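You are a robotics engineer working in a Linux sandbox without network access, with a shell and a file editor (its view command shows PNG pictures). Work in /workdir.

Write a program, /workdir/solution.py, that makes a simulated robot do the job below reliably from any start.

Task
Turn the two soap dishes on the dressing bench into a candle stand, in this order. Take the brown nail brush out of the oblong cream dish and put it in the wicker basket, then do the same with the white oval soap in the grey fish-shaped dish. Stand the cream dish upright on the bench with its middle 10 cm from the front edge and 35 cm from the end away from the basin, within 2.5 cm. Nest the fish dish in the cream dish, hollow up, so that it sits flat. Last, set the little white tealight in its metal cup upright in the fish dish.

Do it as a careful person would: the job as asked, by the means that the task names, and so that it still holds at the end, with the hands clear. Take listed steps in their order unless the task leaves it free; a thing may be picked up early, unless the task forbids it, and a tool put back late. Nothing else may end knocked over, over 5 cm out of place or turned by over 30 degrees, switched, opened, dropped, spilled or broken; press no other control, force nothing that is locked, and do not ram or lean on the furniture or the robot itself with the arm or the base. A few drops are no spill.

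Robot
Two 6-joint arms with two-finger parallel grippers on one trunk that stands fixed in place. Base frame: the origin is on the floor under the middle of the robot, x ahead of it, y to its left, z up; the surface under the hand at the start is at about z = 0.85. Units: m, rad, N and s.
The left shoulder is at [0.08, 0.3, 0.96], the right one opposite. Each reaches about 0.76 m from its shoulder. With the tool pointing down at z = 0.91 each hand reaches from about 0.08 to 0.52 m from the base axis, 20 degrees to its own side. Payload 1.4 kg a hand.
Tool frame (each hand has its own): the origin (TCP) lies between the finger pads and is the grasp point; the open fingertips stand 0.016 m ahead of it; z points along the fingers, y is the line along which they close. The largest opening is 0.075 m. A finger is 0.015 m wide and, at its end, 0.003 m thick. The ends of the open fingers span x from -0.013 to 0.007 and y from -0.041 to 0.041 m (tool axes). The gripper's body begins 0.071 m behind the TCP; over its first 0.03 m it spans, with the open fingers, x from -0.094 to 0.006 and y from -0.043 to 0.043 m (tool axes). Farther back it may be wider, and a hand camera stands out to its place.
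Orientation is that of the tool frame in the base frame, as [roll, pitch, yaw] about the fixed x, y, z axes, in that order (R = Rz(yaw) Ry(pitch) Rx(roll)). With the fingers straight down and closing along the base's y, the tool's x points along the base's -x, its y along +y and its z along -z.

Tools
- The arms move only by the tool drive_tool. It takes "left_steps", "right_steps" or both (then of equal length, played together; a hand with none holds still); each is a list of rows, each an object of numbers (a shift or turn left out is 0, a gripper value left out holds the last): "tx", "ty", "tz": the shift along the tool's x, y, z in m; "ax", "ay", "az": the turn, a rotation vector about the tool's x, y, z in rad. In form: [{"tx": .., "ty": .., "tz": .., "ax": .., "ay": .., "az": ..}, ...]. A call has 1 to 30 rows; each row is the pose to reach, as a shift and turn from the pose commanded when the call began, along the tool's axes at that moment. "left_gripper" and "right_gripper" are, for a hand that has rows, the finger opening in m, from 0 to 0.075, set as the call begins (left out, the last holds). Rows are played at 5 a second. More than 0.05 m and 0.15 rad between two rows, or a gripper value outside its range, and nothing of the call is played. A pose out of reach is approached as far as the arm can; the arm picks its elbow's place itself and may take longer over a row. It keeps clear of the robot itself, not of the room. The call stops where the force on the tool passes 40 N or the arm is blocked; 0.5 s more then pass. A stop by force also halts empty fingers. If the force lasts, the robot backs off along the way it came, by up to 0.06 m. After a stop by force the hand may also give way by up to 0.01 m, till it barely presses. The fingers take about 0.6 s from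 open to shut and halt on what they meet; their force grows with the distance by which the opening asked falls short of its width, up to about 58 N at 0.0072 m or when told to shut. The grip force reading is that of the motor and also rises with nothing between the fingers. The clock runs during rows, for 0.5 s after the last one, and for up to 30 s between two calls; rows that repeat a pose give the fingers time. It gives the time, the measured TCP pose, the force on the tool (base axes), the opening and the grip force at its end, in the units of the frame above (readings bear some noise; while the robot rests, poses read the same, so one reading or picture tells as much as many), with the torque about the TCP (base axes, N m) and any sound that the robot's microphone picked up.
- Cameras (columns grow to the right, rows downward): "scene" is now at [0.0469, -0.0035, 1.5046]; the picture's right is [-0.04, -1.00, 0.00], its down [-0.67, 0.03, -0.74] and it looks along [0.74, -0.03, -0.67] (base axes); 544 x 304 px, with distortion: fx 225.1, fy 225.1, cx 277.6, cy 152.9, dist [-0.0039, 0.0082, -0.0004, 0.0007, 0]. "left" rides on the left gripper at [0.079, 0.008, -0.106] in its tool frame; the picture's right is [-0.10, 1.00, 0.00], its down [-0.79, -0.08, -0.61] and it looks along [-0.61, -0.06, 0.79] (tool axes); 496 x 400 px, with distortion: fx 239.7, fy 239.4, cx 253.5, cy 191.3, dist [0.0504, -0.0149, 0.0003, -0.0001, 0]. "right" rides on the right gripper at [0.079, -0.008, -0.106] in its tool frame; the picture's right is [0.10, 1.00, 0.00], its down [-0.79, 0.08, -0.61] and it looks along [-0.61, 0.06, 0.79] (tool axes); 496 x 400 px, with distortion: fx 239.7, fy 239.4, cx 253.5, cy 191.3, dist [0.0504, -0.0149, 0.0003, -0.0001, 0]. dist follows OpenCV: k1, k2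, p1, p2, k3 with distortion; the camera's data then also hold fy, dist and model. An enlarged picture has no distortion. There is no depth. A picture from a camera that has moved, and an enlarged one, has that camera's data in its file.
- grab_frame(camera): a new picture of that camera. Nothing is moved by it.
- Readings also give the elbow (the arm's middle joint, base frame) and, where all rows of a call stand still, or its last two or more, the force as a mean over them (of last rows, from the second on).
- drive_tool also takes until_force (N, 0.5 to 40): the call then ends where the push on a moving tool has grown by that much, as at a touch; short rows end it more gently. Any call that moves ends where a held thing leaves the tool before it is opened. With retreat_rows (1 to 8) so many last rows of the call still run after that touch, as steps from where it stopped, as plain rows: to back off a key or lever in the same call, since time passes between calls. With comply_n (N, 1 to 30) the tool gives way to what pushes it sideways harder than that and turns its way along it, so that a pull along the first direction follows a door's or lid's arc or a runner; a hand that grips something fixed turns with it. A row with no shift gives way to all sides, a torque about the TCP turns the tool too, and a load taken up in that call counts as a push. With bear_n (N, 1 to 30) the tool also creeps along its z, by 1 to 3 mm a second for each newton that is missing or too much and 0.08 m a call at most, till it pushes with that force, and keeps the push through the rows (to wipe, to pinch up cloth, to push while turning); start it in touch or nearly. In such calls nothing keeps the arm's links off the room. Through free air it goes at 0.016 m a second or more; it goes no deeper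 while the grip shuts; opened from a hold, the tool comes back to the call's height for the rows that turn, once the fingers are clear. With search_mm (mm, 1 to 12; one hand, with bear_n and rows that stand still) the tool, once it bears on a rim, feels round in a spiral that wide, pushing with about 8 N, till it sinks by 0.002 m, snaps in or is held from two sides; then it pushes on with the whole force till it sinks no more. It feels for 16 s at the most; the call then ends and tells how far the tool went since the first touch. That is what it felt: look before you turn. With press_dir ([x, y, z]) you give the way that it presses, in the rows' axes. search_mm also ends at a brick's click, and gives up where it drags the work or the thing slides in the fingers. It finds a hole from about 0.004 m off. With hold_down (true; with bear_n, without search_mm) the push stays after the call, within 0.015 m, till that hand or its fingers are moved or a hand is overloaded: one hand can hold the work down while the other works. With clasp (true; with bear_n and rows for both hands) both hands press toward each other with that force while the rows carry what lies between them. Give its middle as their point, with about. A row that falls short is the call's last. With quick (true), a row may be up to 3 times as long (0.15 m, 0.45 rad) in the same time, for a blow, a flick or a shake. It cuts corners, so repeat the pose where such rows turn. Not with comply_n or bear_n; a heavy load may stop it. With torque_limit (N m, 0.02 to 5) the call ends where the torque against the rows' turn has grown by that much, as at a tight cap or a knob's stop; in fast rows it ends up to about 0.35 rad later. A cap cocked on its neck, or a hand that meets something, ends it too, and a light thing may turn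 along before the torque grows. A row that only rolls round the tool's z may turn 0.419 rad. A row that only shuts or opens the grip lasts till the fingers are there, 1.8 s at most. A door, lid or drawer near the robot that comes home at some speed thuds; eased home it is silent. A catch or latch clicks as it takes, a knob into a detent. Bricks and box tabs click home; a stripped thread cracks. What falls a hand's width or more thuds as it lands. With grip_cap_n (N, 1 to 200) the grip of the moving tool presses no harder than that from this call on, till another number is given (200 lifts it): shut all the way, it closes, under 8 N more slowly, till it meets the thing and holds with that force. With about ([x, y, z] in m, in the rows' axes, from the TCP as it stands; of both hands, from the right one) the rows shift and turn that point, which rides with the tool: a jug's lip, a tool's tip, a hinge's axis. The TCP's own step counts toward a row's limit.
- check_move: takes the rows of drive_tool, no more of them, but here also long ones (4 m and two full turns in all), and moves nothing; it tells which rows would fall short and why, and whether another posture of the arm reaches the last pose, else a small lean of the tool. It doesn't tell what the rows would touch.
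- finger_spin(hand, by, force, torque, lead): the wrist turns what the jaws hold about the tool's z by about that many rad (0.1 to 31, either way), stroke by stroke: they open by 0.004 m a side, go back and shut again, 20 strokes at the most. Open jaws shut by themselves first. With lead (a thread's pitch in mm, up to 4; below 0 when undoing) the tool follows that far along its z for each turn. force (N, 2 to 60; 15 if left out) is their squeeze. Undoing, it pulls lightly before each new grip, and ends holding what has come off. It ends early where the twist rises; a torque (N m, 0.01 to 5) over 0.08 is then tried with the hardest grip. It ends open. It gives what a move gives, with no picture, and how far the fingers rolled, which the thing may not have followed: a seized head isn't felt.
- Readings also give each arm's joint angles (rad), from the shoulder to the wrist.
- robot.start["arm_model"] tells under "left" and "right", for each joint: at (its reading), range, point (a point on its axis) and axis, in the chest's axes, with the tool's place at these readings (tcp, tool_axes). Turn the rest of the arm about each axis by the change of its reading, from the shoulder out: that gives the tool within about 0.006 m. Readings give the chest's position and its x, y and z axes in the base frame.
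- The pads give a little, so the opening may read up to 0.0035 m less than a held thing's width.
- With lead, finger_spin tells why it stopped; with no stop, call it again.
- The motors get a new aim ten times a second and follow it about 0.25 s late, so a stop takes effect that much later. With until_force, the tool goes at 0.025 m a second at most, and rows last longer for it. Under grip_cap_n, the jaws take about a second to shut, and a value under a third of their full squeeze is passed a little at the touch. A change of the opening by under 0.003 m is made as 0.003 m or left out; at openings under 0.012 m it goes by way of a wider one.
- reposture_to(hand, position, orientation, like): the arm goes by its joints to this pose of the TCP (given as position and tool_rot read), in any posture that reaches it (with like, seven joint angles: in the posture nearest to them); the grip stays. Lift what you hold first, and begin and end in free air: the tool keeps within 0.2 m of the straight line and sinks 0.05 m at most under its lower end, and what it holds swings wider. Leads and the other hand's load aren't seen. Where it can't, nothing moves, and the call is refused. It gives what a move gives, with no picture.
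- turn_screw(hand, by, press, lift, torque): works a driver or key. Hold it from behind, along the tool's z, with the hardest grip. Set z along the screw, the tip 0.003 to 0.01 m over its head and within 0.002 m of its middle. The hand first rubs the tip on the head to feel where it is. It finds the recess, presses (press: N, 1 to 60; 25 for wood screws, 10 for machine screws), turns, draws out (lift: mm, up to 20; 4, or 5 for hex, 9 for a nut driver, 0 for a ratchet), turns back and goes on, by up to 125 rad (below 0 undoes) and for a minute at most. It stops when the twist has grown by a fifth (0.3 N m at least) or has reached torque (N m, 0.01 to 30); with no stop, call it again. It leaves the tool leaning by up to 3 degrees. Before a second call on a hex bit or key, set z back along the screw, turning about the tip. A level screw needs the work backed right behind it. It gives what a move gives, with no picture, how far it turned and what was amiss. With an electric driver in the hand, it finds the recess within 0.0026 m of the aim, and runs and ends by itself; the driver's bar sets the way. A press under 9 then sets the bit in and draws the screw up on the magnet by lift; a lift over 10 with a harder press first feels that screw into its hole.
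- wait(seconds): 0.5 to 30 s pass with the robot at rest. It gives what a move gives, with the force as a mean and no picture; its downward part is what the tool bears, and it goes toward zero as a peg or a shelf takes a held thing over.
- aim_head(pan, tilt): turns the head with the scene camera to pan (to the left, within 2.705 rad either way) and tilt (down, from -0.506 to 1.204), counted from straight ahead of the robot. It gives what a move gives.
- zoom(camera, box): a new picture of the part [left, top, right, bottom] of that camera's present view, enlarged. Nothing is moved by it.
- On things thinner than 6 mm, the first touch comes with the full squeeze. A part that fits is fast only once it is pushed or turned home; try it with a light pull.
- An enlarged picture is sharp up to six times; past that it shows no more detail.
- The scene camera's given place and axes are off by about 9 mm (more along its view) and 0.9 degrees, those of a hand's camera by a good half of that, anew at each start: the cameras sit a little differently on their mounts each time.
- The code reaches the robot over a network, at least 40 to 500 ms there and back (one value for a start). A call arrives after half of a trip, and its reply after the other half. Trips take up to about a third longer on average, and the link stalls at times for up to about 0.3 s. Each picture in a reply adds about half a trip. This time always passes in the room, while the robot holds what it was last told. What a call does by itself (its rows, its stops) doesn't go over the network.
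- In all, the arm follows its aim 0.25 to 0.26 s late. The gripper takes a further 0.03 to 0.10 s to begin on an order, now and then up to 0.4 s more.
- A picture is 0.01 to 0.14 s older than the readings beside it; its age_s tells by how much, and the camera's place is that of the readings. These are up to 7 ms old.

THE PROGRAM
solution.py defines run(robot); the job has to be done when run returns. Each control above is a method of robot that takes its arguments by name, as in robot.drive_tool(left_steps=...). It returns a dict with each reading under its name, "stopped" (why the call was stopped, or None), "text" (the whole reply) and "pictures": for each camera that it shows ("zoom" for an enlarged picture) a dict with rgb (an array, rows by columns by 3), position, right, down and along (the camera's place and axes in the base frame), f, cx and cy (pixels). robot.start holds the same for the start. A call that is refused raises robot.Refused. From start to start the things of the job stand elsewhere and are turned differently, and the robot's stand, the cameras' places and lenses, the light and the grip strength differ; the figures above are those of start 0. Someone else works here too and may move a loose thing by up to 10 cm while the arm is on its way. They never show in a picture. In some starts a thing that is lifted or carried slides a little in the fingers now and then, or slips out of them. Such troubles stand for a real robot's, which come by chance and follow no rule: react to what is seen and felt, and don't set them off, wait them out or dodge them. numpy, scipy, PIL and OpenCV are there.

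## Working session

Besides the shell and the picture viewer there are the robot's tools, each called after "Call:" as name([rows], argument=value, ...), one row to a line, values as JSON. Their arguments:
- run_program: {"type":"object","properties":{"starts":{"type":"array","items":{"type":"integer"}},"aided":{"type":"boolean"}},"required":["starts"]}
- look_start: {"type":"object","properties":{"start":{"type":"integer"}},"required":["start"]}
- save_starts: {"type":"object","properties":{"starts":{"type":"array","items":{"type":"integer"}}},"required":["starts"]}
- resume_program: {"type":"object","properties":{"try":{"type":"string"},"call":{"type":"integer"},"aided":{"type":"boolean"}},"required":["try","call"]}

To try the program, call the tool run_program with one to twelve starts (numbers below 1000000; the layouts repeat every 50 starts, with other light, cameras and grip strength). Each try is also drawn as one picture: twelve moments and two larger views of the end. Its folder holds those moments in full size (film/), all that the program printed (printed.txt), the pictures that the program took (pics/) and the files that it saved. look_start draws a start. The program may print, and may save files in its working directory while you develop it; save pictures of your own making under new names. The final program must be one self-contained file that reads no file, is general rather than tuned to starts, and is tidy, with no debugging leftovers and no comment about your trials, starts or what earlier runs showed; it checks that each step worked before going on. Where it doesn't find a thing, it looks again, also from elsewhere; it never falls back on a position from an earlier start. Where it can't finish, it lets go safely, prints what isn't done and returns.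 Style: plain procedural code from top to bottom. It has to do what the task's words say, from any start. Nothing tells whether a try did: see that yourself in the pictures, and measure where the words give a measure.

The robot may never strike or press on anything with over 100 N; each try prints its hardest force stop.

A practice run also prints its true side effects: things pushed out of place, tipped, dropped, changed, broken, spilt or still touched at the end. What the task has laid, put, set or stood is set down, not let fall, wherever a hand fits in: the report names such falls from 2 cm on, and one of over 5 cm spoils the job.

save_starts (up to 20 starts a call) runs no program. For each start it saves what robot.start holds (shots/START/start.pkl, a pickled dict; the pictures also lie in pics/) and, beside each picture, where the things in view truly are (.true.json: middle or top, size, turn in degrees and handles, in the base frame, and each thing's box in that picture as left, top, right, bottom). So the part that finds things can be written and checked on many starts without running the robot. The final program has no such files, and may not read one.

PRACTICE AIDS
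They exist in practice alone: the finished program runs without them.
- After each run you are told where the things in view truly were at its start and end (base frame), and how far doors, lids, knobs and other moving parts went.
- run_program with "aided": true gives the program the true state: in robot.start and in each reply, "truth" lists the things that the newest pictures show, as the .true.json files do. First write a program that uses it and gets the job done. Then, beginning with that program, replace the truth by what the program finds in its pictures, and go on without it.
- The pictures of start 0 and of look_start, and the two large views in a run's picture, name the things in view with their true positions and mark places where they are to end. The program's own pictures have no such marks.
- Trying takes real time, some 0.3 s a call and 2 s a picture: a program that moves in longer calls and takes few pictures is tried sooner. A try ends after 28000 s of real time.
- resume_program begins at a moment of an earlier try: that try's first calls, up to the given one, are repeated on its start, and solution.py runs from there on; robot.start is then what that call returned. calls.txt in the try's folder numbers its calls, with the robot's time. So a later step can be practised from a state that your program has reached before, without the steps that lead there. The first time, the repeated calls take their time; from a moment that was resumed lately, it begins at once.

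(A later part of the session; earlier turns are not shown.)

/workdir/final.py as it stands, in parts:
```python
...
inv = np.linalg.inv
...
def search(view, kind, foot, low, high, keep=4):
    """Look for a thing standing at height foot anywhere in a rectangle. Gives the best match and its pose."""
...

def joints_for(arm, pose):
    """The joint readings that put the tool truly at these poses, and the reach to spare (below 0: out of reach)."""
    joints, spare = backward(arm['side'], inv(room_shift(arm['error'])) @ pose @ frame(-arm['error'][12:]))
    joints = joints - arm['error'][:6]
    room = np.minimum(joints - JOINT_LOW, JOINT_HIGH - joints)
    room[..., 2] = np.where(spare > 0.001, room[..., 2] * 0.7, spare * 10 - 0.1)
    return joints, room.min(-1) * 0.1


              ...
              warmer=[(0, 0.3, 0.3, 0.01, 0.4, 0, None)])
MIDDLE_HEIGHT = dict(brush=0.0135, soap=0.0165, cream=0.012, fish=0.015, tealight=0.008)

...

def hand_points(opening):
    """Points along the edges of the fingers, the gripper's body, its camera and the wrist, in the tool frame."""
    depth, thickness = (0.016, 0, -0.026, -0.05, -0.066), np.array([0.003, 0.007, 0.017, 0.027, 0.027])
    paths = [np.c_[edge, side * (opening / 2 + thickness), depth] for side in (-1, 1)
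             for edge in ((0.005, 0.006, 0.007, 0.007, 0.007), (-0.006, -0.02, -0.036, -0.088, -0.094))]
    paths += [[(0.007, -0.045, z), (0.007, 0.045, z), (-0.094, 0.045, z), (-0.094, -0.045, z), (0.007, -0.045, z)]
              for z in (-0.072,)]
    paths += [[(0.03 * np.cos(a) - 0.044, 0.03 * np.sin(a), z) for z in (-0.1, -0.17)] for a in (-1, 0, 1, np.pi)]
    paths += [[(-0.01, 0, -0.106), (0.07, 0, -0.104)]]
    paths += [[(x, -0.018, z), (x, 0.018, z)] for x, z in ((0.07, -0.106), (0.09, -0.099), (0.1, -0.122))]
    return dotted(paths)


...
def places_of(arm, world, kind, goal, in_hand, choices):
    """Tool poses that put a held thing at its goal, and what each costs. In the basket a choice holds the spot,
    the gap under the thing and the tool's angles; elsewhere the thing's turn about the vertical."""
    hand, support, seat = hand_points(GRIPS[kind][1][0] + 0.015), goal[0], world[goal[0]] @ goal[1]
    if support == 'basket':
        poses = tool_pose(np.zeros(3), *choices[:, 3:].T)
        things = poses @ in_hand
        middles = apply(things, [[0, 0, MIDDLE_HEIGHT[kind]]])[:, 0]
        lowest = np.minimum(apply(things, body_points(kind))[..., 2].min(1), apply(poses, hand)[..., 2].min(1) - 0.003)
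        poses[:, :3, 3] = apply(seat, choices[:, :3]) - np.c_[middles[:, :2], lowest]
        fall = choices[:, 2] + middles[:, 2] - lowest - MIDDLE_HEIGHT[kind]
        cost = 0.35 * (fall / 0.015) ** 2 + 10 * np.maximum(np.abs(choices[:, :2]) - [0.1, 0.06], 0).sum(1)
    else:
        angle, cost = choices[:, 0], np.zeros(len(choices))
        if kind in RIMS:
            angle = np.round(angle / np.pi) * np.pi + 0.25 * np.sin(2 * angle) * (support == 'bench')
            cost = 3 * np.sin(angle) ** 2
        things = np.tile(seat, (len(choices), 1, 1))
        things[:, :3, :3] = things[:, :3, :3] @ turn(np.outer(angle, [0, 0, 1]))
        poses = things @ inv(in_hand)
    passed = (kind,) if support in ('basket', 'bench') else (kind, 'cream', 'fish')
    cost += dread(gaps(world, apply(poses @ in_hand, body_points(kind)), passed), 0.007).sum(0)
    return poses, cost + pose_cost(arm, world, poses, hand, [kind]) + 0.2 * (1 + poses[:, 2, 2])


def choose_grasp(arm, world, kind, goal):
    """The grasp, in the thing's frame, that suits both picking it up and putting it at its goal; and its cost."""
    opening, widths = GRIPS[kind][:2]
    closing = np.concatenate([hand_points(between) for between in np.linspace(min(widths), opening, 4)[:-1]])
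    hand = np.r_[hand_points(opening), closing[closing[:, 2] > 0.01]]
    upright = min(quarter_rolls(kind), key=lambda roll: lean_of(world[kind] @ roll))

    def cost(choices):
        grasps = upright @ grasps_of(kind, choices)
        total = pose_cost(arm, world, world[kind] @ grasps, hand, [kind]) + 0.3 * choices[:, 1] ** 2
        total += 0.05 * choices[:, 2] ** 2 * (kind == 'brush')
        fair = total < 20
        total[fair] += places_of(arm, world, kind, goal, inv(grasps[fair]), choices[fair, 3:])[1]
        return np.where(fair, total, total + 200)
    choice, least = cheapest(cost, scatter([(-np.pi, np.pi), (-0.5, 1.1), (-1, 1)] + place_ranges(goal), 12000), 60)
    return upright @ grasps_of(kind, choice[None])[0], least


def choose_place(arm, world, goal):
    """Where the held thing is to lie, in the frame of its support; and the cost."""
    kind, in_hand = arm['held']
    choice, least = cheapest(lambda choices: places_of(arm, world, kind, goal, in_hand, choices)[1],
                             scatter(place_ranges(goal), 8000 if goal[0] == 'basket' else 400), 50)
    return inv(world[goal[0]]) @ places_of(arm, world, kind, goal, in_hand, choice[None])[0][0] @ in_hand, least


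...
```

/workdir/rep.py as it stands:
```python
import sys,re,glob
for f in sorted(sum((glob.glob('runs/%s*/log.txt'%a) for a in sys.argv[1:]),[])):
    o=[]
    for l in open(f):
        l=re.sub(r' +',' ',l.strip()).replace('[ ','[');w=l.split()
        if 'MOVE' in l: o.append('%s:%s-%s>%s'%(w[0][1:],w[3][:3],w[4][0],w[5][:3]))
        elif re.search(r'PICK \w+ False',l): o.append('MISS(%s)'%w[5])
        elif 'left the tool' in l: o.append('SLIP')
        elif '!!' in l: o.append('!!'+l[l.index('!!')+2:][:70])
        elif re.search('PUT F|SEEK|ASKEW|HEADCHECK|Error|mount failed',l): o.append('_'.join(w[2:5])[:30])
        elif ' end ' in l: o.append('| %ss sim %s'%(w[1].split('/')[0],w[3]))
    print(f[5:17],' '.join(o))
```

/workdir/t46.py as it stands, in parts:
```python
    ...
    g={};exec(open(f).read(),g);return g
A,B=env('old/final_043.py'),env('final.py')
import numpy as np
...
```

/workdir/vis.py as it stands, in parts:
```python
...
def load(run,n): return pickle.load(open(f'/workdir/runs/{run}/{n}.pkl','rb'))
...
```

Call:
run_program(starts=[723,730,737,739,740,741,742,743,744,745,746,747])

```text
start 723: the program ran to its end; ended at 528 s after 235 calls; force stops 0; side effects: none; picture: runs/044_start723/film.png
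truly, at the start (base frame, m): worn nail brush middle [0.41, -0.13, 0.876], turned 180.0 degrees; guest basket top [0.6, 0.01, 0.858], turned -90.0 degrees; guest soap middle [0.41, 0.15, 0.871], turned -180.0 degrees; soap dish middle [0.41, -0.13, 0.862], turned 180.0 degrees; fish soap dish middle [0.399, 0.15, 0.865], turned 180.0 degrees; soap dish top [0.41, -0.13, 0.86], turned 180.0 degrees; tealight middle [0.538, -0.18, 0.858], turned -8.0 degrees; spa dish top [0.41, 0.15, 0.854], turned 180.0 degrees; bench top left drawer middle [0.524, 0.121, 0.634], slid to 0.0 (shut 0.0, open 0.43); face cloth middle [0.739, -0.316, 0.853], its own corners [[0.897, -0.161, 0.853], [0.595, -0.158, 0.853], [0.587, -0.462, 0.853], [0.889, -0.464, 0.853]], 100% lying open; guest basket middle [0.6, 0.01, 0.9], turned -90.0 degrees; comb middle [0.69, -0.54, 0.852], turned 174.0 degrees; linen cupboard left door middle [0.334, -0.255, 0.449], turned to 0.0 degrees (shut 0.0, open 100.0); hairbrush middle [0.7, -0.641, 0.87], turned -168.0 degrees; towel warmer door middle [0.427, 0.729, 0.999], turned to 0.0 degrees (shut 0.0, open 110.0)
truly, at the end (base frame, m): worn nail brush middle [0.587, 0.076, 0.871], turned 178.0 degrees; guest basket top [0.601, 0.011, 0.858], turned -90.0 degrees; guest soap middle [0.588, -0.03, 0.875], turned -178.0 degrees; soap dish middle [0.399, 0.012, 0.862], turned 178.0 degrees; dressing bench top top [0.69, -0.41, 0.85], turned -180.0 degrees; fish soap dish middle [0.388, 0.014, 0.88], turned 177.0 degrees; soap dish top [0.399, 0.012, 0.86], turned 178.0 degrees; tealight middle [0.399, 0.011, 0.877], turned 1.0 degrees; spa dish top [0.399, 0.013, 0.869], turned 177.0 degrees; towel warmer switch middle [0.428, 0.58, 0.834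], turned to -7.0 degrees (shut -7.0, open 7.0); towel warmer door middle [0.427, 0.729, 0.999], turned to 0.0 degrees (shut 0.0, open 110.0)
truly, parts that move: bench top left drawer slides from 0 (shut) to 430 (open) mm: 0 at the start, 0 to 0 on the way, 0 at the end; linen cupboard left door turns from 0 (shut) to 100 (open) degrees: 0 at the start, 0 to 0 on the way, 0 at the end; towel warmer door turns from 0 (shut) to 110 (open) degrees: 0 at the start, 0 to 0 on the way, 0 at the end; towel warmer switch turns from -7 (shut) to 7 (open) degrees: -7 at the start, -7 to -7 on the way, -7 at the end

start 730: the program ran to its end; ended at 414 s after 188 calls; force stops 0; side effects: none; picture: runs/044_start730/film.png
truly, at the start (base frame, m): worn nail brush middle [0.51, -0.03, 0.876], turned 180.0 degrees; guest basket top [0.716, 0.123, 0.858], turned -94.0 degrees; guest soap middle [0.51, 0.25, 0.871], turned -180.0 degrees; soap dish middle [0.51, -0.03, 0.862], turned 180.0 degrees; dressing bench top top [0.79, -0.31, 0.85], turned -180.0 degrees; fish soap dish middle [0.499, 0.25, 0.865], turned 180.0 degrees; soap dish top [0.51, -0.03, 0.86], turned 180.0 degrees; tealight middle [0.484, -0.172, 0.858], turned 168.0 degrees; spa dish top [0.51, 0.25, 0.854], turned 180.0 degrees; bench top left drawer middle [0.624, 0.221, 0.634], slid to 0.0 (shut 0.0, open 0.43); guest basket middle [0.716, 0.123, 0.9], turned -94.0 degrees; comb middle [0.79, -0.44, 0.852], turned 174.0 degrees; hairbrush middle [0.8, -0.541, 0.87], turned -168.0 degrees; face cloth middle [0.839, -0.216, 0.853], its own corners [[0.997, -0.061, 0.853], [0.695, -0.058, 0.853], [0.687, -0.362, 0.853], [0.989, -0.364, 0.853]], 100% lying open
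truly, at the end (base frame, m): worn nail brush middle [0.701, 0.139, 0.871], turned -177.0 degrees; guest basket top [0.716, 0.123, 0.858], turned -94.0 degrees; guest soap middle [0.741, 0.07, 0.875], turned 97.0 degrees; soap dish middle [0.497, 0.111, 0.862], turned -179.0 degrees; dressing bench top top [0.79, -0.31, 0.85], turned -180.0 degrees; fish soap dish middle [0.487, 0.11, 0.88], turned -179.0 degrees; soap dish top [0.497, 0.111, 0.86], turned -179.0 degrees; tealight middle [0.498, 0.11, 0.878], turned 119.0 degrees; spa dish top [0.498, 0.11, 0.869], turned -179.0 degrees; towel warmer switch middle [0.528, 0.68, 0.834], turned to -7.0 degrees (shut -7.0, open 7.0)
truly, parts that move: bench top left drawer slides from 0 (shut) to 430 (open) mm: 0 at the start, 0 to 0 on the way, 0 at the end; towel warmer switch turns from -7 (shut) to 7 (open) degrees: -7 at the start, -7 to -7 on the way, -7 at the end; towel warmer door turns from 0 (shut) to 110 (open) degrees: 0 at the start, 0 to 0 on the way, 0 at the end; linen cupboard left door turns from 0 (shut) to 100 (open) degrees: 0 at the start, 0 to 0 on the way, 0 at the end

start 737: the program ran to its end; ended at 399 s after 184 calls; force stops 0; side effects: guest soap was let fall 2 cm into its place; picture: runs/044_start737/film.png
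truly, at the start (base frame, m): worn nail brush middle [0.46, -0.08, 0.876], turned 180.0 degrees; guest basket top [0.681, 0.065, 0.858], turned 98.0 degrees; guest soap middle [0.46, 0.2, 0.871], turned -180.0 degrees; soap dish middle [0.46, -0.08, 0.862], turned 180.0 degrees; dressing bench top top [0.74, -0.36, 0.85], turned -180.0 degrees; fish soap dish middle [0.449, 0.2, 0.865], turned 180.0 degrees; soap dish top [0.46, -0.08, 0.86], turned 180.0 degrees; tealight middle [0.496, -0.304, 0.858], turned 155.0 degrees; spa dish top [0.46, 0.2, 0.854], turned 180.0 degrees; bench top left drawer middle [0.574, 0.171, 0.634], slid to 0.0 (shut 0.0, open 0.43); guest basket middle [0.681, 0.065, 0.9], turned 98.0 degrees; comb middle [0.74, -0.49, 0.852], turned 174.0 degrees; face cloth middle [0.789, -0.266, 0.853], its own corners [[0.947, -0.111, 0.853], [0.645, -0.108, 0.853], [0.637, -0.412, 0.853], [0.939, -0.414, 0.853]], 100% lying open; hairbrush middle [0.75, -0.591, 0.87], turned -168.0 degrees; linen cupboard left door middle [0.384, -0.205, 0.449], turned to 0.0 degrees (shut 0.0, open 100.0)
truly, at the end (base frame, m): worn nail brush middle [0.652, 0.129, 0.871], turned -172.0 degrees; guest basket top [0.681, 0.065, 0.858], turned 98.0 degrees; guest soap middle [0.731, 0.037, 0.875], turned 131.0 degrees; soap dish middle [0.451, 0.064, 0.862], turned 180.0 degrees; dressing bench top top [0.74, -0.36, 0.85], turned -180.0 degrees; fish soap dish middle [0.44, 0.063, 0.88], turned 178.0 degrees; soap dish top [0.451, 0.064, 0.86], turned 180.0 degrees; tealight middle [0.45, 0.064, 0.877], turned -119.0 degrees; spa dish top [0.451, 0.062, 0.869], turned 178.0 degrees; towel warmer switch middle [0.478, 0.63, 0.834], turned to -7.0 degrees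 (shut -7.0, open 7.0); towel warmer door middle [0.477, 0.779, 0.999], turned to 0.0 degrees (shut 0.0, open 110.0)
truly, parts that move: bench top left drawer slides from 0 (shut) to 430 (open) mm: 0 at the start, 0 to 0 on the way, 0 at the end; linen cupboard left door turns from 0 (shut) to 100 (open) degrees: 0 at the start, 0 to 0 on the way, 0 at the end; towel warmer door turns from 0 (shut) to 110 (open) degrees: 0 at the start, 0 to 0 on the way, 0 at the end; towel warmer switch turns from -7 (shut) to 7 (open) degrees: -7 at the start, -7 to -7 on the way, -7 at the end

start 739: the program ran to its end; ended at 531 s after 264 calls; force stops 0; side effects: none; picture: runs/044_start739/film.png
truly, at the start (base frame, m): worn nail brush middle [0.51, -0.03, 0.876], turned 180.0 degrees; guest basket top [0.7, 0.11, 0.858], turned -90.0 degrees; guest soap middle [0.51, 0.25, 0.871], turned -180.0 degrees; soap dish middle [0.51, -0.03, 0.862], turned 180.0 degrees; dressing bench top top [0.79, -0.31, 0.85], turned -180.0 degrees; fish soap dish middle [0.499, 0.25, 0.865], turned 180.0 degrees; soap dish top [0.51, -0.03, 0.86], turned 180.0 degrees; tealight middle [0.645, -0.234, 0.858], turned -140.0 degrees; spa dish top [0.51, 0.25, 0.854], turned 180.0 degrees; bench top left drawer middle [0.624, 0.221, 0.634], slid to 0.0 (shut 0.0, open 0.43); guest basket middle [0.7, 0.11, 0.9], turned -90.0 degrees; comb middle [0.79, -0.44, 0.852], turned 174.0 degrees; hairbrush middle [0.8, -0.541, 0.87], turned -168.0 degrees
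truly, at the end (base frame, m): worn nail brush middle [0.678, 0.157, 0.871], turned 178.0 degrees; guest basket top [0.7, 0.11, 0.858], turned -90.0 degrees; guest soap middle [0.75, 0.056, 0.875], turned 108.0 degrees; soap dish middle [0.502, 0.111, 0.862], turned 179.0 degrees; dressing bench top top [0.79, -0.31, 0.85], turned -180.0 degrees; fish soap dish middle [0.491, 0.109, 0.88], turned 179.0 degrees; soap dish top [0.502, 0.111, 0.86], turned 179.0 degrees; tealight middle [0.503, 0.113, 0.877], turned -70.0 degrees; spa dish top [0.502, 0.108, 0.869], turned 179.0 degrees; towel warmer switch middle [0.528, 0.68, 0.834], turned to -7.0 degrees (shut -7.0, open 7.0)
truly, parts that move: bench top left drawer slides from 0 (shut) to 430 (open) mm: 0 at the start, 0 to 0 on the way, 0 at the end; towel warmer switch turns from -7 (shut) to 7 (open) degrees: -7 at the start, -7 to -7 on the way, -7 at the end; towel warmer door turns from 0 (shut) to 110 (open) degrees: 0 at the start, 0 to 0 on the way, 0 at the end; linen cupboard left door turns from 0 (shut) to 100 (open) degrees: 0 at the start, 0 to 0 on the way, 0 at the end

start 740: the program ran to its end; ended at 335 s after 185 calls; force stops 0; side effects: none; picture: runs/044_start740/film.png
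truly, at the start (base frame, m): worn nail brush middle [0.46, -0.13, 0.876], turned 180.0 degrees; guest basket top [0.65, 0.01, 0.858], turned -90.0 degrees; guest soap middle [0.46, 0.15, 0.871], turned -180.0 degrees; soap dish middle [0.46, -0.13, 0.862], turned 180.0 degrees; fish soap dish middle [0.449, 0.15, 0.865], turned 180.0 degrees; soap dish top [0.46, -0.13, 0.86], turned 180.0 degrees; tealight middle [0.526, -0.242, 0.858], turned 88.0 degrees; spa dish top [0.46, 0.15, 0.854], turned 180.0 degrees; towel warmer switch middle [0.478, 0.58, 0.834], turned to -7.0 degrees (shut -7.0, open 7.0); bench top left drawer middle [0.574, 0.121, 0.634], slid to 0.0 (shut 0.0, open 0.43); guest basket middle [0.65, 0.01, 0.9], turned -90.0 degrees; face cloth middle [0.789, -0.316, 0.853], its own corners [[0.947, -0.161, 0.853], [0.645, -0.158, 0.853], [0.637, -0.462, 0.853], [0.939, -0.464, 0.853]], 100% lying open; comb middle [0.74, -0.54, 0.852], turned 174.0 degrees; linen cupboard left door middle [0.384, -0.255, 0.449], turned to 0.0 degrees (shut 0.0, open 100.0)
truly, at the end (base frame, m): worn nail brush middle [0.632, 0.046, 0.871], turned 176.0 degrees; guest basket top [0.65, 0.01, 0.858], turned -90.0 degrees; guest soap middle [0.669, -0.078, 0.875], turned 99.0 degrees; soap dish middle [0.45, 0.012, 0.862], turned 178.0 degrees; dressing bench top top [0.74, -0.41, 0.85], turned -180.0 degrees; fish soap dish middle [0.44, 0.012, 0.88], turned 177.0 degrees; soap dish top [0.45, 0.012, 0.86], turned 178.0 degrees; tealight middle [0.454, 0.013, 0.878], turned -174.0 degrees; spa dish top [0.45, 0.012, 0.869], turned 177.0 degrees; towel warmer door middle [0.477, 0.729, 0.999], turned to 0.0 degrees (shut 0.0, open 110.0)
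truly, parts that move: towel warmer switch turns from -7 (shut) to 7 (open) degrees: -7 at the start, -7 to -7 on the way, -7 at the end; bench top left drawer slides from 0 (shut) to 430 (open) mm: 0 at the start, 0 to 0 on the way, 0 at the end; linen cupboard left door turns from 0 (shut) to 100 (open) degrees: 0 at the start, 0 to 0 on the way, 0 at the end; towel warmer door turns from 0 (shut) to 110 (open) degrees: 0 at the start, 0 to 0 on the way, 0 at the end

start 741: the program ran to its end; ended at 470 s after 239 calls; force stops 0; side effects: none; picture: runs/044_start741/film.png
truly, at the start (base frame, m): worn nail brush middle [0.46, -0.08, 0.876], turned 180.0 degrees; guest basket top [0.65, 0.06, 0.858], turned -90.0 degrees; guest soap middle [0.46, 0.2, 0.871], turned -180.0 degrees; soap dish middle [0.46, -0.08, 0.862], turned 180.0 degrees; dressing bench top top [0.74, -0.36, 0.85], turned -180.0 degrees; fish soap dish middle [0.449, 0.2, 0.865], turned 180.0 degrees; soap dish top [0.46, -0.08, 0.86], turned 180.0 degrees; tealight middle [0.53, -0.233, 0.858], turned 139.0 degrees; spa dish top [0.46, 0.2, 0.854], turned 180.0 degrees; bench top left drawer middle [0.574, 0.171, 0.634], slid to 0.0 (shut 0.0, open 0.43); guest basket middle [0.65, 0.06, 0.9], turned -90.0 degrees; face cloth middle [0.789, -0.266, 0.853], its own corners [[0.947, -0.111, 0.853], [0.645, -0.108, 0.853], [0.637, -0.412, 0.853], [0.939, -0.414, 0.853]], 100% lying open; comb middle [0.74, -0.49, 0.852], turned 174.0 degrees; hairbrush middle [0.75, -0.591, 0.87], turned -168.0 degrees; linen cupboard left door middle [0.384, -0.205, 0.449], turned to 0.0 degrees (shut 0.0, open 100.0)
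truly, at the end (base frame, m): worn nail brush middle [0.635, 0.118, 0.871], turned -179.0 degrees; guest basket top [0.65, 0.06, 0.858], turned -90.0 degrees; guest soap middle [0.639, 0.023, 0.875], turned -174.0 degrees; soap dish middle [0.451, 0.06, 0.862], turned 177.0 degrees; dressing bench top top [0.74, -0.36, 0.85], turned -180.0 degrees; fish soap dish middle [0.441, 0.06, 0.88], turned 178.0 degrees; soap dish top [0.451, 0.06, 0.86], turned 177.0 degrees; tealight middle [0.452, 0.062, 0.877], turned -139.0 degrees; spa dish top [0.452, 0.059, 0.869], turned 178.0 degrees; towel warmer door middle [0.477, 0.779, 0.999], turned to 0.0 degrees (shut 0.0, open 110.0)
truly, parts that move: bench top left drawer slides from 0 (shut) to 430 (open) mm: 0 at the start, 0 to 0 on the way, 0 at the end; linen cupboard left door turns from 0 (shut) to 100 (open) degrees: 0 at the start, 0 to 0 on the way, 0 at the end; towel warmer door turns from 0 (shut) to 110 (open) degrees: 0 at the start, 0 to 0 on the way, 0 at the end; towel warmer switch turns from -7 (shut) to 7 (open) degrees: -7 at the start, -7 to -7 on the way, -7 at the end

start 742: the program ran to its end; ended at 410 s after 196 calls; force stops 0; side effects: none; picture: runs/044_start742/film.png
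truly, at the start (base frame, m): worn nail brush middle [0.51, -0.08, 0.876], turned 180.0 degrees; guest basket top [0.7, 0.06, 0.858], turned -90.0 degrees; guest soap middle [0.51, 0.2, 0.871], turned -180.0 degrees; soap dish middle [0.51, -0.08, 0.862], turned 180.0 degrees; dressing bench top top [0.79, -0.36, 0.85], turned -180.0 degrees; fish soap dish middle [0.499, 0.2, 0.865], turned 180.0 degrees; soap dish top [0.51, -0.08, 0.86], turned 180.0 degrees; tealight middle [0.636, -0.143, 0.858], turned -13.0 degrees; spa dish top [0.51, 0.2, 0.854], turned 180.0 degrees; bench top left drawer middle [0.624, 0.171, 0.634], slid to 0.0 (shut 0.0, open 0.43); guest basket middle [0.7, 0.06, 0.9], turned -90.0 degrees; comb middle [0.79, -0.49, 0.852], turned 174.0 degrees; face cloth middle [0.839, -0.266, 0.853], its own corners [[0.997, -0.111, 0.853], [0.695, -0.108, 0.853], [0.687, -0.412, 0.853], [0.989, -0.414, 0.853]], 100% lying open; linen cupboard left door middle [0.434, -0.205, 0.449], turned to 0.0 degrees (shut 0.0, open 100.0)
truly, at the end (base frame, m): worn nail brush middle [0.686, 0.106, 0.871], turned 169.0 degrees; guest basket top [0.7, 0.06, 0.858], turned -90.0 degrees; guest soap middle [0.691, -0.009, 0.875], turned -177.0 degrees; soap dish middle [0.499, 0.058, 0.862], turned -178.0 degrees; dressing bench top top [0.79, -0.36, 0.85], turned -180.0 degrees; fish soap dish middle [0.489, 0.055, 0.88], turned -179.0 degrees; soap dish top [0.499, 0.058, 0.86], turned -178.0 degrees; tealight middle [0.498, 0.057, 0.877], turned 28.0 degrees; spa dish top [0.5, 0.056, 0.869], turned -179.0 degrees
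truly, parts that move: bench top left drawer slides from 0 (shut) to 430 (open) mm: 0 at the start, 0 to 0 on the way, 0 at the end; linen cupboard left door turns from 0 (shut) to 100 (open) degrees: 0 at the start, 0 to 0 on the way, 0 at the end; towel warmer switch turns from -7 (shut) to 7 (open) degrees: -7 at the start, -7 to -7 on the way, -7 at the end; towel warmer door turns from 0 (shut) to 110 (open) degrees: 0 at the start, 0 to 0 on the way, 0 at the end

start 743: the program ran to its end; ended at 385 s after 190 calls; force stops 0; side effects: none; picture: runs/044_start743/film.png
truly, at the start (base frame, m): worn nail brush middle [0.46, -0.13, 0.876], turned 180.0 degrees; guest basket top [0.65, 0.01, 0.858], turned -90.0 degrees; guest soap middle [0.46, 0.15, 0.871], turned -180.0 degrees; soap dish middle [0.46, -0.13, 0.862], turned 180.0 degrees; fish soap dish middle [0.449, 0.15, 0.865], turned 180.0 degrees; soap dish top [0.46, -0.13, 0.86], turned 180.0 degrees; tealight middle [0.602, -0.286, 0.858], turned -44.0 degrees; spa dish top [0.46, 0.15, 0.854], turned 180.0 degrees; bench top left drawer middle [0.574, 0.121, 0.634], slid to 0.0 (shut 0.0, open 0.43); guest basket middle [0.65, 0.01, 0.9], turned -90.0 degrees; face cloth middle [0.789, -0.316, 0.853], its own corners [[0.947, -0.161, 0.853], [0.645, -0.158, 0.853], [0.637, -0.462, 0.853], [0.939, -0.464, 0.853]], 100% lying open; comb middle [0.74, -0.54, 0.852], turned 174.0 degrees; linen cupboard left door middle [0.384, -0.255, 0.449], turned to 0.0 degrees (shut 0.0, open 100.0)
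truly, at the end (base frame, m): worn nail brush middle [0.636, -0.057, 0.871], turned 180.0 degrees; guest basket top [0.65, 0.01, 0.858], turned -90.0 degrees; guest soap middle [0.645, 0.048, 0.875], turned -177.0 degrees; soap dish middle [0.451, 0.011, 0.862], turned 178.0 degrees; dressing bench top top [0.74, -0.41, 0.85], turned -180.0 degrees; fish soap dish middle [0.44, 0.013, 0.88], turned 178.0 degrees; soap dish top [0.451, 0.011, 0.86], turned 178.0 degrees; tealight middle [0.45, 0.011, 0.877], turned 44.0 degrees; spa dish top [0.451, 0.012, 0.869], turned 178.0 degrees; towel warmer switch middle [0.478, 0.58, 0.834], turned to -7.0 degrees (shut -7.0, open 7.0); towel warmer door middle [0.477, 0.729, 0.999], turned to 0.0 degrees (shut 0.0, open 110.0)
truly, parts that move: bench top left drawer slides from 0 (shut) to 430 (open) mm: 0 at the start, 0 to 0 on the way, 0 at the end; linen cupboard left door turns from 0 (shut) to 100 (open) degrees: 0 at the start, 0 to 0 on the way, 0 at the end; towel warmer door turns from 0 (shut) to 110 (open) degrees: 0 at the start, 0 to 0 on the way, 0 at the end; towel warmer switch turns from -7 (shut) to 7 (open) degrees: -7 at the start, -7 to -7 on the way, -7 at the end

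start 744: the program ran to its end; ended at 352 s after 180 calls; force stops 0; side effects: none; picture: runs/044_start744/film.png
truly, at the start (base frame, m): worn nail brush middle [0.41, -0.08, 0.876], turned 180.0 degrees; guest basket top [0.6, 0.06, 0.858], turned -90.0 degrees; guest soap middle [0.41, 0.2, 0.871], turned -180.0 degrees; soap dish middle [0.41, -0.08, 0.862], turned 180.0 degrees; dressing bench top top [0.69, -0.36, 0.85], turned -180.0 degrees; fish soap dish middle [0.399, 0.2, 0.865], turned 180.0 degrees; soap dish top [0.41, -0.08, 0.86], turned 180.0 degrees; tealight middle [0.453, -0.288, 0.858], turned 112.0 degrees; spa dish top [0.41, 0.2, 0.854], turned 180.0 degrees; bench top left drawer middle [0.524, 0.171, 0.634], slid to 0.0 (shut 0.0, open 0.43); guest basket middle [0.6, 0.06, 0.9], turned -90.0 degrees; face cloth middle [0.739, -0.266, 0.853], its own corners [[0.897, -0.111, 0.853], [0.595, -0.108, 0.853], [0.587, -0.412, 0.853], [0.889, -0.414, 0.853]], 100% lying open; comb middle [0.69, -0.49, 0.852], turned 174.0 degrees; hairbrush middle [0.7, -0.591, 0.87], turned -168.0 degrees
truly, at the end (base frame, m): worn nail brush middle [0.585, 0.125, 0.871], turned 178.0 degrees; guest basket top [0.6, 0.06, 0.858], turned -90.0 degrees; guest soap middle [0.576, 0.02, 0.875], turned -180.0 degrees; soap dish middle [0.4, 0.062, 0.862], turned 178.0 degrees; dressing bench top top [0.69, -0.36, 0.85], turned -180.0 degrees; fish soap dish middle [0.39, 0.064, 0.88], turned 178.0 degrees; soap dish top [0.4, 0.062, 0.86], turned 178.0 degrees; tealight middle [0.401, 0.065, 0.877], turned -152.0 degrees; spa dish top [0.4, 0.064, 0.869], turned 178.0 degrees; towel warmer switch middle [0.428, 0.63,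 0.834], turned to -7.0 degrees (shut -7.0, open 7.0); towel warmer door middle [0.427, 0.779, 0.999], turned to 0.0 degrees (shut 0.0, open 110.0)
truly, parts that move: bench top left drawer slides from 0 (shut) to 430 (open) mm: 0 at the start, 0 to 0 on the way, 0 at the end; towel warmer door turns from 0 (shut) to 110 (open) degrees: 0 at the start, 0 to 0 on the way, 0 at the end; towel warmer switch turns from -7 (shut) to 7 (open) degrees: -7 at the start, -7 to -7 on the way, -7 at the end; linen cupboard left door turns from 0 (shut) to 100 (open) degrees: 0 at the start, 0 to 0 on the way, 0 at the end

start 745: the program ran to its end; ended at 446 s after 195 calls; force stops 0; side effects: guest soap was let fall 2 cm into its place; picture: runs/044_start745/film.png
truly, at the start (base frame, m): worn nail brush middle [0.51, -0.13, 0.876], turned 180.0 degrees; guest basket top [0.731, 0.079, 0.858], turned -88.0 degrees; guest soap middle [0.51, 0.15, 0.871], turned -180.0 degrees; soap dish middle [0.51, -0.13, 0.862], turned 180.0 degrees; dressing bench top top [0.79, -0.41, 0.85], turned -180.0 degrees; fish soap dish middle [0.499, 0.15, 0.865], turned 180.0 degrees; soap dish top [0.51, -0.13, 0.86], turned 180.0 degrees; tealight middle [0.636, -0.209, 0.858], turned -6.0 degrees; spa dish top [0.51, 0.15, 0.854], turned 180.0 degrees; bench top left drawer middle [0.624, 0.121, 0.634], slid to 0.0 (shut 0.0, open 0.43); guest basket middle [0.731, 0.079, 0.9], turned -88.0 degrees; linen cupboard left door middle [0.434, -0.255, 0.449], turned to 0.0 degrees (shut 0.0, open 100.0); face cloth middle [0.839, -0.316, 0.853], its own corners [[0.997, -0.161, 0.853], [0.695, -0.158, 0.853], [0.687, -0.462, 0.853], [0.989, -0.464, 0.853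]], 100% lying open
truly, at the end (base frame, m): worn nail brush middle [0.717, 0.085, 0.871], turned -175.0 degrees; guest basket top [0.729, 0.08, 0.858], turned -88.0 degrees; guest soap middle [0.742, 0.146, 0.875], turned -177.0 degrees; soap dish middle [0.499, 0.013, 0.862], turned 179.0 degrees; dressing bench top top [0.79, -0.41, 0.85], turned -180.0 degrees; fish soap dish middle [0.488, 0.013, 0.88], turned 178.0 degrees; soap dish top [0.499, 0.013, 0.86], turned 179.0 degrees; tealight middle [0.501, 0.016, 0.877], turned 65.0 degrees; spa dish top [0.499, 0.013, 0.869], turned 178.0 degrees; towel warmer door middle [0.527, 0.729, 0.999], turned to 0.0 degrees (shut 0.0, open 110.0)
truly, parts that move: bench top left drawer slides from 0 (shut) to 430 (open) mm: 0 at the start, 0 to 0 on the way, 0 at the end; linen cupboard left door turns from 0 (shut) to 100 (open) degrees: 0 at the start, 0 to 0 on the way, 0 at the end; towel warmer door turns from 0 (shut) to 110 (open) degrees: 0 at the start, 0 to 0 on the way, 0 at the end; towel warmer switch turns from -7 (shut) to 7 (open) degrees: -7 at the start, -7 to -7 on the way, -7 at the end

start 746: the program ran to its end; ended at 365 s after 184 calls; force stops 0; side effects: none; picture: runs/044_start746/film.png
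truly, at the start (base frame, m): worn nail brush middle [0.46, -0.08, 0.876], turned 180.0 degrees; guest basket top [0.65, 0.06, 0.858], turned -90.0 degrees; guest soap middle [0.46, 0.2, 0.871], turned -180.0 degrees; soap dish middle [0.46, -0.08, 0.862], turned 180.0 degrees; dressing bench top top [0.74, -0.36, 0.85], turned -180.0 degrees; fish soap dish middle [0.449, 0.2, 0.865], turned 180.0 degrees; soap dish top [0.46, -0.08, 0.86], turned 180.0 degrees; tealight middle [0.578, -0.133, 0.858], turned 127.0 degrees; spa dish top [0.46, 0.2, 0.854], turned 180.0 degrees; bench top left drawer middle [0.574, 0.171, 0.634], slid to 0.0 (shut 0.0, open 0.43); guest basket middle [0.65, 0.06, 0.9], turned -90.0 degrees; face cloth middle [0.789, -0.266, 0.853], its own corners [[0.947, -0.111, 0.853], [0.645, -0.108, 0.853], [0.637, -0.412, 0.853], [0.939, -0.414, 0.853]], 100% lying open; comb middle [0.74, -0.49, 0.852], turned 174.0 degrees; hairbrush middle [0.75, -0.591, 0.87], turned -168.0 degrees; linen cupboard left door middle [0.384, -0.205, 0.449], turned to 0.0 degrees (shut 0.0, open 100.0)
truly, at the end (base frame, m): worn nail brush middle [0.63, 0.122, 0.871], turned 177.0 degrees; guest basket top [0.65, 0.06, 0.858], turned -90.0 degrees; guest soap middle [0.707, 0.042, 0.875], turned 70.0 degrees; soap dish middle [0.45, 0.063, 0.862], turned 178.0 degrees; dressing bench top top [0.74, -0.36, 0.85], turned -180.0 degrees; fish soap dish middle [0.44, 0.065, 0.88], turned 177.0 degrees; soap dish top [0.45, 0.063, 0.86], turned 178.0 degrees; tealight middle [0.453, 0.061, 0.878], turned 140.0 degrees; spa dish top [0.45, 0.064, 0.869], turned 177.0 degrees; towel warmer door middle [0.477, 0.779, 0.999], turned to 0.0 degrees (shut 0.0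, open 110.0)
truly, parts that move: bench top left drawer slides from 0 (shut) to 430 (open) mm: 0 at the start, 0 to 0 on the way, 0 at the end; linen cupboard left door turns from 0 (shut) to 100 (open) degrees: 0 at the start, 0 to 0 on the way, 0 at the end; towel warmer door turns from 0 (shut) to 110 (open) degrees: 0 at the start, 0 to 0 on the way, 0 at the end; towel warmer switch turns from -7 (shut) to 7 (open) degrees: -7 at the start, -7 to -7 on the way, -7 at the end

start 747: the program ran to its end; ended at 414 s after 211 calls; force stops 0; side effects: none; picture: runs/044_start747/film.png
truly, at the start (base frame, m): worn nail brush middle [0.51, -0.13, 0.876], turned 180.0 degrees; guest basket top [0.711, 0.003, 0.858], turned -89.0 degrees; guest soap middle [0.51, 0.15, 0.871], turned -180.0 degrees; soap dish middle [0.51, -0.13, 0.862], turned 180.0 degrees; dressing bench top top [0.79, -0.41, 0.85], turned -180.0 degrees; fish soap dish middle [0.499, 0.15, 0.865], turned 180.0 degrees; soap dish top [0.51, -0.13, 0.86], turned 180.0 degrees; tealight middle [0.581, -0.23, 0.858], turned -88.0 degrees; spa dish top [0.51, 0.15, 0.854], turned 180.0 degrees; towel warmer switch middle [0.528, 0.58, 0.834], turned to -7.0 degrees (shut -7.0, open 7.0); bench top left drawer middle [0.624, 0.121, 0.634], slid to 0.0 (shut 0.0, open 0.43); guest basket middle [0.711, 0.003, 0.9], turned -89.0 degrees; linen cupboard left door middle [0.434, -0.255, 0.449], turned to 0.0 degrees (shut 0.0, open 100.0); face cloth middle [0.839, -0.316, 0.853], its own corners [[0.997, -0.161, 0.853], [0.695, -0.158, 0.853], [0.687, -0.462, 0.853], [0.989, -0.464, 0.853]], 100% lying open
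truly, at the end (base frame, m): worn nail brush middle [0.69, 0.052, 0.871], turned 178.0 degrees; guest basket top [0.711, 0.003, 0.858], turned -89.0 degrees; guest soap middle [0.71, -0.059, 0.875], turned 178.0 degrees; soap dish middle [0.498, 0.01, 0.862], turned 179.0 degrees; dressing bench top top [0.79, -0.41, 0.85], turned -180.0 degrees; fish soap dish middle [0.488, 0.008, 0.88], turned 178.0 degrees; soap dish top [0.498, 0.01, 0.86], turned 179.0 degrees; tealight middle [0.496, 0.015, 0.877], turned -41.0 degrees; spa dish top [0.499, 0.008, 0.869], turned 178.0 degrees; towel warmer switch middle [0.528, 0.58, 0.834], turned to -7.0 degrees (shut -7.0, open 7.0); towel warmer door middle [0.527, 0.729, 0.999], turned to 0.0 degrees (shut 0.0, open 110.0)
truly, parts that move: towel warmer switch turns from -7 (shut) to 7 (open) degrees: -7 at the start, -7 to -7 on the way, -7 at the end; bench top left drawer slides from 0 (shut) to 430 (open) mm: 0 at the start, 0 to 0 on the way, 0 at the end; linen cupboard left door turns from 0 (shut) to 100 (open) degrees: 0 at the start, 0 to 0 on the way, 0 at the end; towel warmer door turns from 0 (shut) to 110 (open) degrees: 0 at the start, 0 to 0 on the way, 0 at the end
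```

```bash
cd /workdir; python3 rep.py 044 2>&1 | cut -c1-250 | tail -30; for s in 737 745; do echo == $s; sed -n '/MOVE soap/,/MOVE cream/p' runs/044_start$s/log.txt | cut -c1-260; done
```

```text
044_start723 9:bru-l>bas 40:soa-l>bas 70:cre-r>ben 101:fis-l>cre 143:fis-l>cre 204:tea-r>fis | 524s sim 1009s
044_start730 9:bru-l>bas 39:soa-l>bas HEADCHECK_True_[(np.float64(0. 75:cre-l>ben 104:fis-l>cre 159:tea-l>fis | 411s sim 825s
044_start737 9:bru-l>bas 40:soa-l>bas 75:cre-r>ben 100:fis-l>cre 157:tea-r>fis | 396s sim 760s
044_start739 9:bru-l>bas 43:soa-l>bas HEADCHECK_True_[(np.float64(0. 79:cre-r>ben 108:fis-l>cre 153:fis-l>cre 235:tea-r>fis | 528s sim 1086s
044_start740 9:bru-l>bas 40:soa-l>bas HEADCHECK_True_[(np.float64(0. 74:cre-r>ben 99:fis-l>cre 156:tea-r>fis | 334s sim 671s
044_start741 9:bru-l>bas 41:soa-l>bas 73:cre-r>ben SLIP PUT_FAILED_0.0 94:cre-l>ben ASKEW_cream_True MISS(0.014) 126:cre-r>ben 152:fis-l>cre 209:tea-r>fis | 469s sim 998s
044_start742 9:bru-l>bas 40:soa-l>bas 75:cre-r>ben MISS(0.0262) 91:cre-l>ben 121:fis-l>cre 168:tea-r>fis | 408s sim 832s
044_start743 9:bru-r>bas 38:soa-l>bas 69:cre-r>ben 95:fis-l>cre 162:tea-r>fis | 383s sim 789s
044_start744 9:bru-l>bas 42:soa-l>bas 72:cre-r>ben 97:fis-l>cre 153:tea-r>fis | 350s sim 683s
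044_start745 9:bru-l>bas 44:soa-l>bas 78:cre-r>ben 106:fis-l>cre 159:tea-r>fis | 442s sim 845s
044_start746 9:bru-l>bas 44:soa-l>bas 76:cre-r>ben 101:fis-l>cre 155:tea-r>fis | 364s sim 699s
044_start747 9:bru-l>bas ASKEW_brush_True SLIP PUT_FAILED_0.0 36:bru-l>bas ASKEW_brush_True 72:soa-l>bas 104:cre-r>ben 129:fis-l>cre 184:tea-r>fis | 413s sim 805s
== 737
[40 90/180] MOVE soap left basket [0.0, 0.0] 2.11
[43 105/201] look left tcp (464.6 210.6 968.3 y-178 l162.4) corr [ 2.2  2.5  1.  -0.5 -0.2  0.6] bas 0.63/1 fis 0.68/1 soa 0.91/1
[47 112/214] look left tcp (445.6 202.9 912.3 y-180 l174.6) corr [-1.5 -0.1  1.3  0.4 -0.2 -0. ] bas 0.57/1 fis 0.63/2 soa 0.67/0
[51 121/228] down left True (446.0 202.3 877.0 y179 l175.2) miss [ 0.7 -0.5  2.1 -0.1 -0.3 -0.1] lag [ -4.3   0.6 -12.8] F [-2.4, 0.5, 4.4]
[52 124/233] shut 0.0451 33.3
[52 124/233] PICK soap True 0.0451
[54 126/239] look left tcp (446.0 202.0 881.6 y179 l175.4) corr [ 2.9 -1.2 -4.1 -0.2 -0.6 -0.3] bas 0.25/0 fis 0.78/1
[54 126/239]     held 0.61 [0. 0. 0. 0. 0. 0.] (452.1 201.8 858.6 y-1 l0.2) 
[57 135/259] look left tcp (690.4 52.1 1004.3 y90 l122.0) corr [-1.1 -4.6 -9.1  0.2  0.7 -0.5] bas 0.45/2 tea 0.64/1
[57 135/259]     held 0.61 [0. 0. 0. 0. 0. 0.] (709.3 42.2 993.8 y-86 l55.6) 
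[64 148/283] down left True (690.9 57.8 899.3 y91 l126.1) miss [ 0.1 -0.5 -0.7 -0.2 -0.4 -0.1] lag [ 1.9  0.4 -2.7] F [-5.4, 2.7, 0.5]
[65 150/286] RELEASE 0.0591
[75 169/320] survey bas(673.9 68.0 850.0 y98) cre(453.2 -77.6 850.0 y179) fis(452.8 201.9 850.0 y-0) tea(489.9 -300.5 850.0 y-0) ben(341.6 413.0 850.0 y0) bru(647.3 130.4 859.5 y7) soa(709.2 47.5 858.0 y-85)
[75 169/320]   inbasket soap True
[75 169/321] MOVE cream right bench [0.1, -0.35] 0.09
== 745
[44 101/204] MOVE soap left basket [0.0, 0.0] 3.36
[48 121/231] look left tcp (491.8 152.6 955.0 y-173 l153.9) corr [ 1.9 -1.1 -0.1 -1.  -0.9 -0.3] bas 0.67/0 fis 0.74/0 soa 0.97/0
[52 130/246] look left tcp (481.4 140.6 900.4 y179 l167.5) corr [-0.7  0.4 -1.1  0.2  0.   0.1] bas 0.54/0 fis 0.79/0 soa 0.95/0
[54 136/254] down left True (485.5 138.8 876.0 y179 l166.7) miss [ 0.1 -0.4 -0.5 -0.1 -0.4  0.1] lag [-2.   0.8 -6.5] F [5.3, -2.5, 3.7]
[55 138/258] shut 0.0452 36.3
[55 138/258] PICK soap True 0.0452
[57 140/264] look left tcp (484.4 139.5 888.4 y179 l166.9) corr [ 0.3  0.6 -0.   0.1 -0.2  0. ] bas 0.68/0 fis 0.70/0
[57 140/264]     held 0.73 [0. 0. 0. 0. 0. 0.] (491.6 139.5 866.3 y-1 l0.3) 
[60 148/283] look left tcp (689.7 135.2 996.5 y-177 l116.4) corr [-3.6  2.2 -2.6  0.4  0.4 -0. ] bas 0.82/1
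[60 148/283]     held 0.73 [0. 0. 0. 0. 0. 0.] (711.2 133.9 987.9 y1 l50.4) 
[67 162/314] down left True (694.0 132.4 893.8 y-178 l120.4) miss [ 1.5  0.   1.1 -0.1 -0.8  0. ] lag [-10.4   0.4 -27.6] F [-0.8, 1.9, 1.8]
[68 164/317] RELEASE 0.0592
[78 183/352] survey bas(710.6 66.6 850.0 y92) cre(490.1 -139.6 850.0 y179) fis(493.7 139.4 850.0 y-2) tea(615.0 -220.9 850.0 y-0) ben(383.4 352.0 850.0 y-0) bru(698.6 61.8 859.5 y2) soa(716.5 131.6 858.0 y1)
[78 183/352]   inbasket soap True
[78 183/354] MOVE cream right bench [0.1, -0.35] 0.10
```

View /workdir/runs/044_start737/film.png

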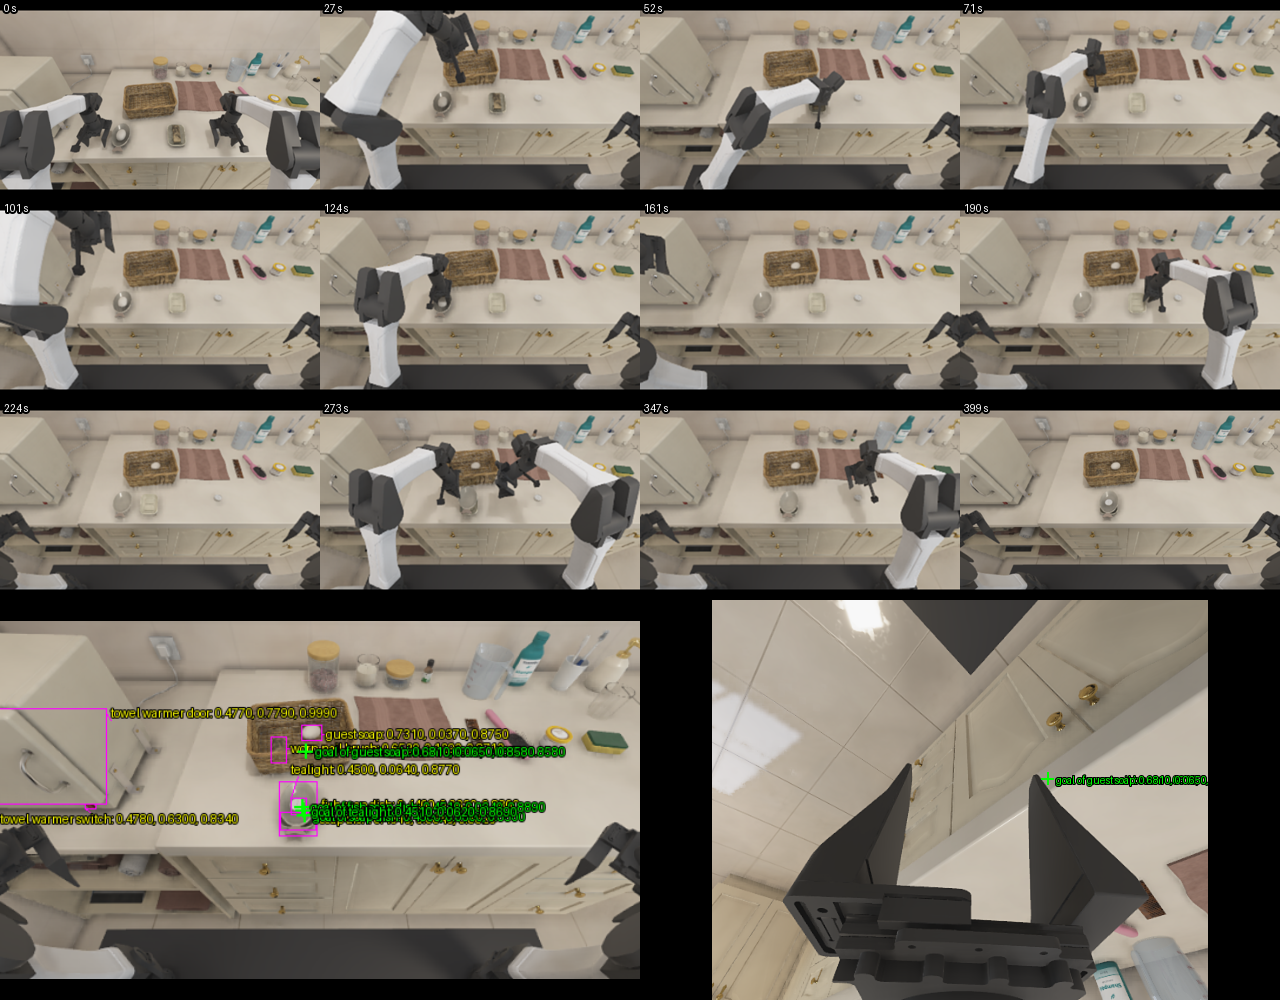

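```bash
cd /workdir; export OMP_NUM_THREADS=1 OPENBLAS_NUM_THREADS=1; cat > t47.py <<'E'
import sys,pickle,time,glob,re
import numpy as np
src=open('final.py').read()
def env(s):
    g={};exec(s,g);return g
old="0.35 * (fall / 0.015) ** 2"
assert old in src
V=[env(src),env(src.replace(old,"0.35 * (fall / 0.015) ** 2 + 150 * np.maximum(fall - 0.014, 0)")),env(src.replace(old,"0.35 * (fall / 0.015) ** 2 + 400 * np.maximum(fall - 0.015, 0)"))]
np.set_printoptions(linewidth=220,suppress=True,precision=3)
for run in sorted(glob.glob('runs/044_*')+glob.glob('runs/040_start50*')):
    log=open(run+'/log.txt').read()
    for kind in 'brush','soap':
        m=re.search(r'\[(\d+) [^\]]*\] MOVE %s (\w+)'%kind,log);n=int(m.group(1))
        s=next(x for x in (pickle.load(open(f,'rb')) for f in sorted(glob.glob(run+'/s*.pkl')) if int(f[-7:-4])>=n) if 'bench' in x['world'])
        arm=[a for a in s['arms'] if a['name']==m.group(2)][0];out=[]
        for g in V:
            w=dict(s['world']);gr,c=g['choose_grasp'](arm,w,kind,g['GOALS'][kind]);w.pop(kind)
            a=dict(arm,held=(kind,np.linalg.inv(gr)));seat,c2=g['choose_place'](a,w,g['GOALS'][kind])
            T=w['basket']@seat;tool=T@gr
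            fall=g['apply'](T,[[0,0,g['MIDDLE_HEIGHT'][kind]]])[0,2]-0.858-g['MIDDLE_HEIGHT'][kind]
            gap=g['gaps'](w,g['apply'](tool,g['hand_points'](g['GRIPS'][kind][1][0]+0.015)))[0]
            out.append('c%.2f fall %2.0f gap %4.1f spare %4.1f |'%(c,fall*1000,gap*1000,g['joints_for'](a,tool)[1]*1000))
            if g is V[0] and fall<0.0135: break
        if len(out)>1: print(run[-3:],kind,'%.2f'%w['basket'][0,3],*out)
E
python3 t47.py
```

```text
500 soap 0.69 c2.41 fall 18 gap  5.7 spare 19.6 | c2.22 fall 12 gap  4.4 spare 21.6 | c2.26 fall 13 gap  4.3 spare 23.4 |
501 soap 0.69 c2.04 fall 19 gap 14.2 spare 25.5 | c2.00 fall  9 gap  4.5 spare 28.2 | c2.04 fall  9 gap  4.4 spare 27.9 |
503 soap 0.67 c1.86 fall 20 gap 18.2 spare 27.7 | c1.63 fall  8 gap  7.5 spare 29.1 | c1.58 fall  9 gap  7.6 spare 30.6 |
508 soap 0.70 c2.66 fall 20 gap 11.0 spare 21.1 | c2.31 fall 13 gap  4.7 spare 20.7 | c2.28 fall 13 gap  4.8 spare 20.6 |
730 soap 0.72 c2.43 fall 16 gap  5.2 spare 21.7 | c2.21 fall 13 gap  4.8 spare 20.1 | c3.05 fall 12 gap  4.5 spare 20.3 |
737 soap 0.67 c2.11 fall 17 gap  8.5 spare 25.9 | c1.84 fall 13 gap  7.6 spare 24.6 | c1.83 fall 12 gap  7.6 spare 24.1 |
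739 soap 0.68 c2.21 fall 19 gap 14.8 spare 23.9 | c2.13 fall 12 gap  5.0 spare 23.7 | c2.08 fall 11 gap  4.6 spare 26.6 |
740 soap 0.63 c2.11 fall 16 gap 12.4 spare 24.9 | c3.09 fall 14 gap  9.9 spare 22.8 | c2.23 fall 12 gap  4.6 spare 22.7 |
741 soap 0.65 c1.74 fall 18 gap 15.9 spare 27.2 | c1.74 fall  9 gap  8.4 spare 27.9 | c1.71 fall  8 gap  7.3 spare 30.6 |
742 soap 0.68 c2.61 fall 18 gap  4.4 spare 19.3 | c2.70 fall 14 gap  2.7 spare 16.2 | c4.81 fall 15 gap  3.0 spare 18.0 |
745 soap 0.71 c3.36 fall 18 gap  3.1 spare 25.8 | c3.50 fall 14 gap  1.2 spare 16.5 | c5.07 fall 15 gap  1.5 spare 21.7 |
746 soap 0.66 c1.97 fall 20 gap 16.4 spare 26.7 | c1.84 fall 10 gap  7.6 spare 25.5 | c1.81 fall 11 gap  7.7 spare 26.7 |
747 soap 0.71 c2.91 fall 23 gap  3.7 spare 16.4 | c3.37 fall 15 gap  0.1 spare 13.2 | c3.21 fall 15 gap  0.0 spare 13.8 |
```

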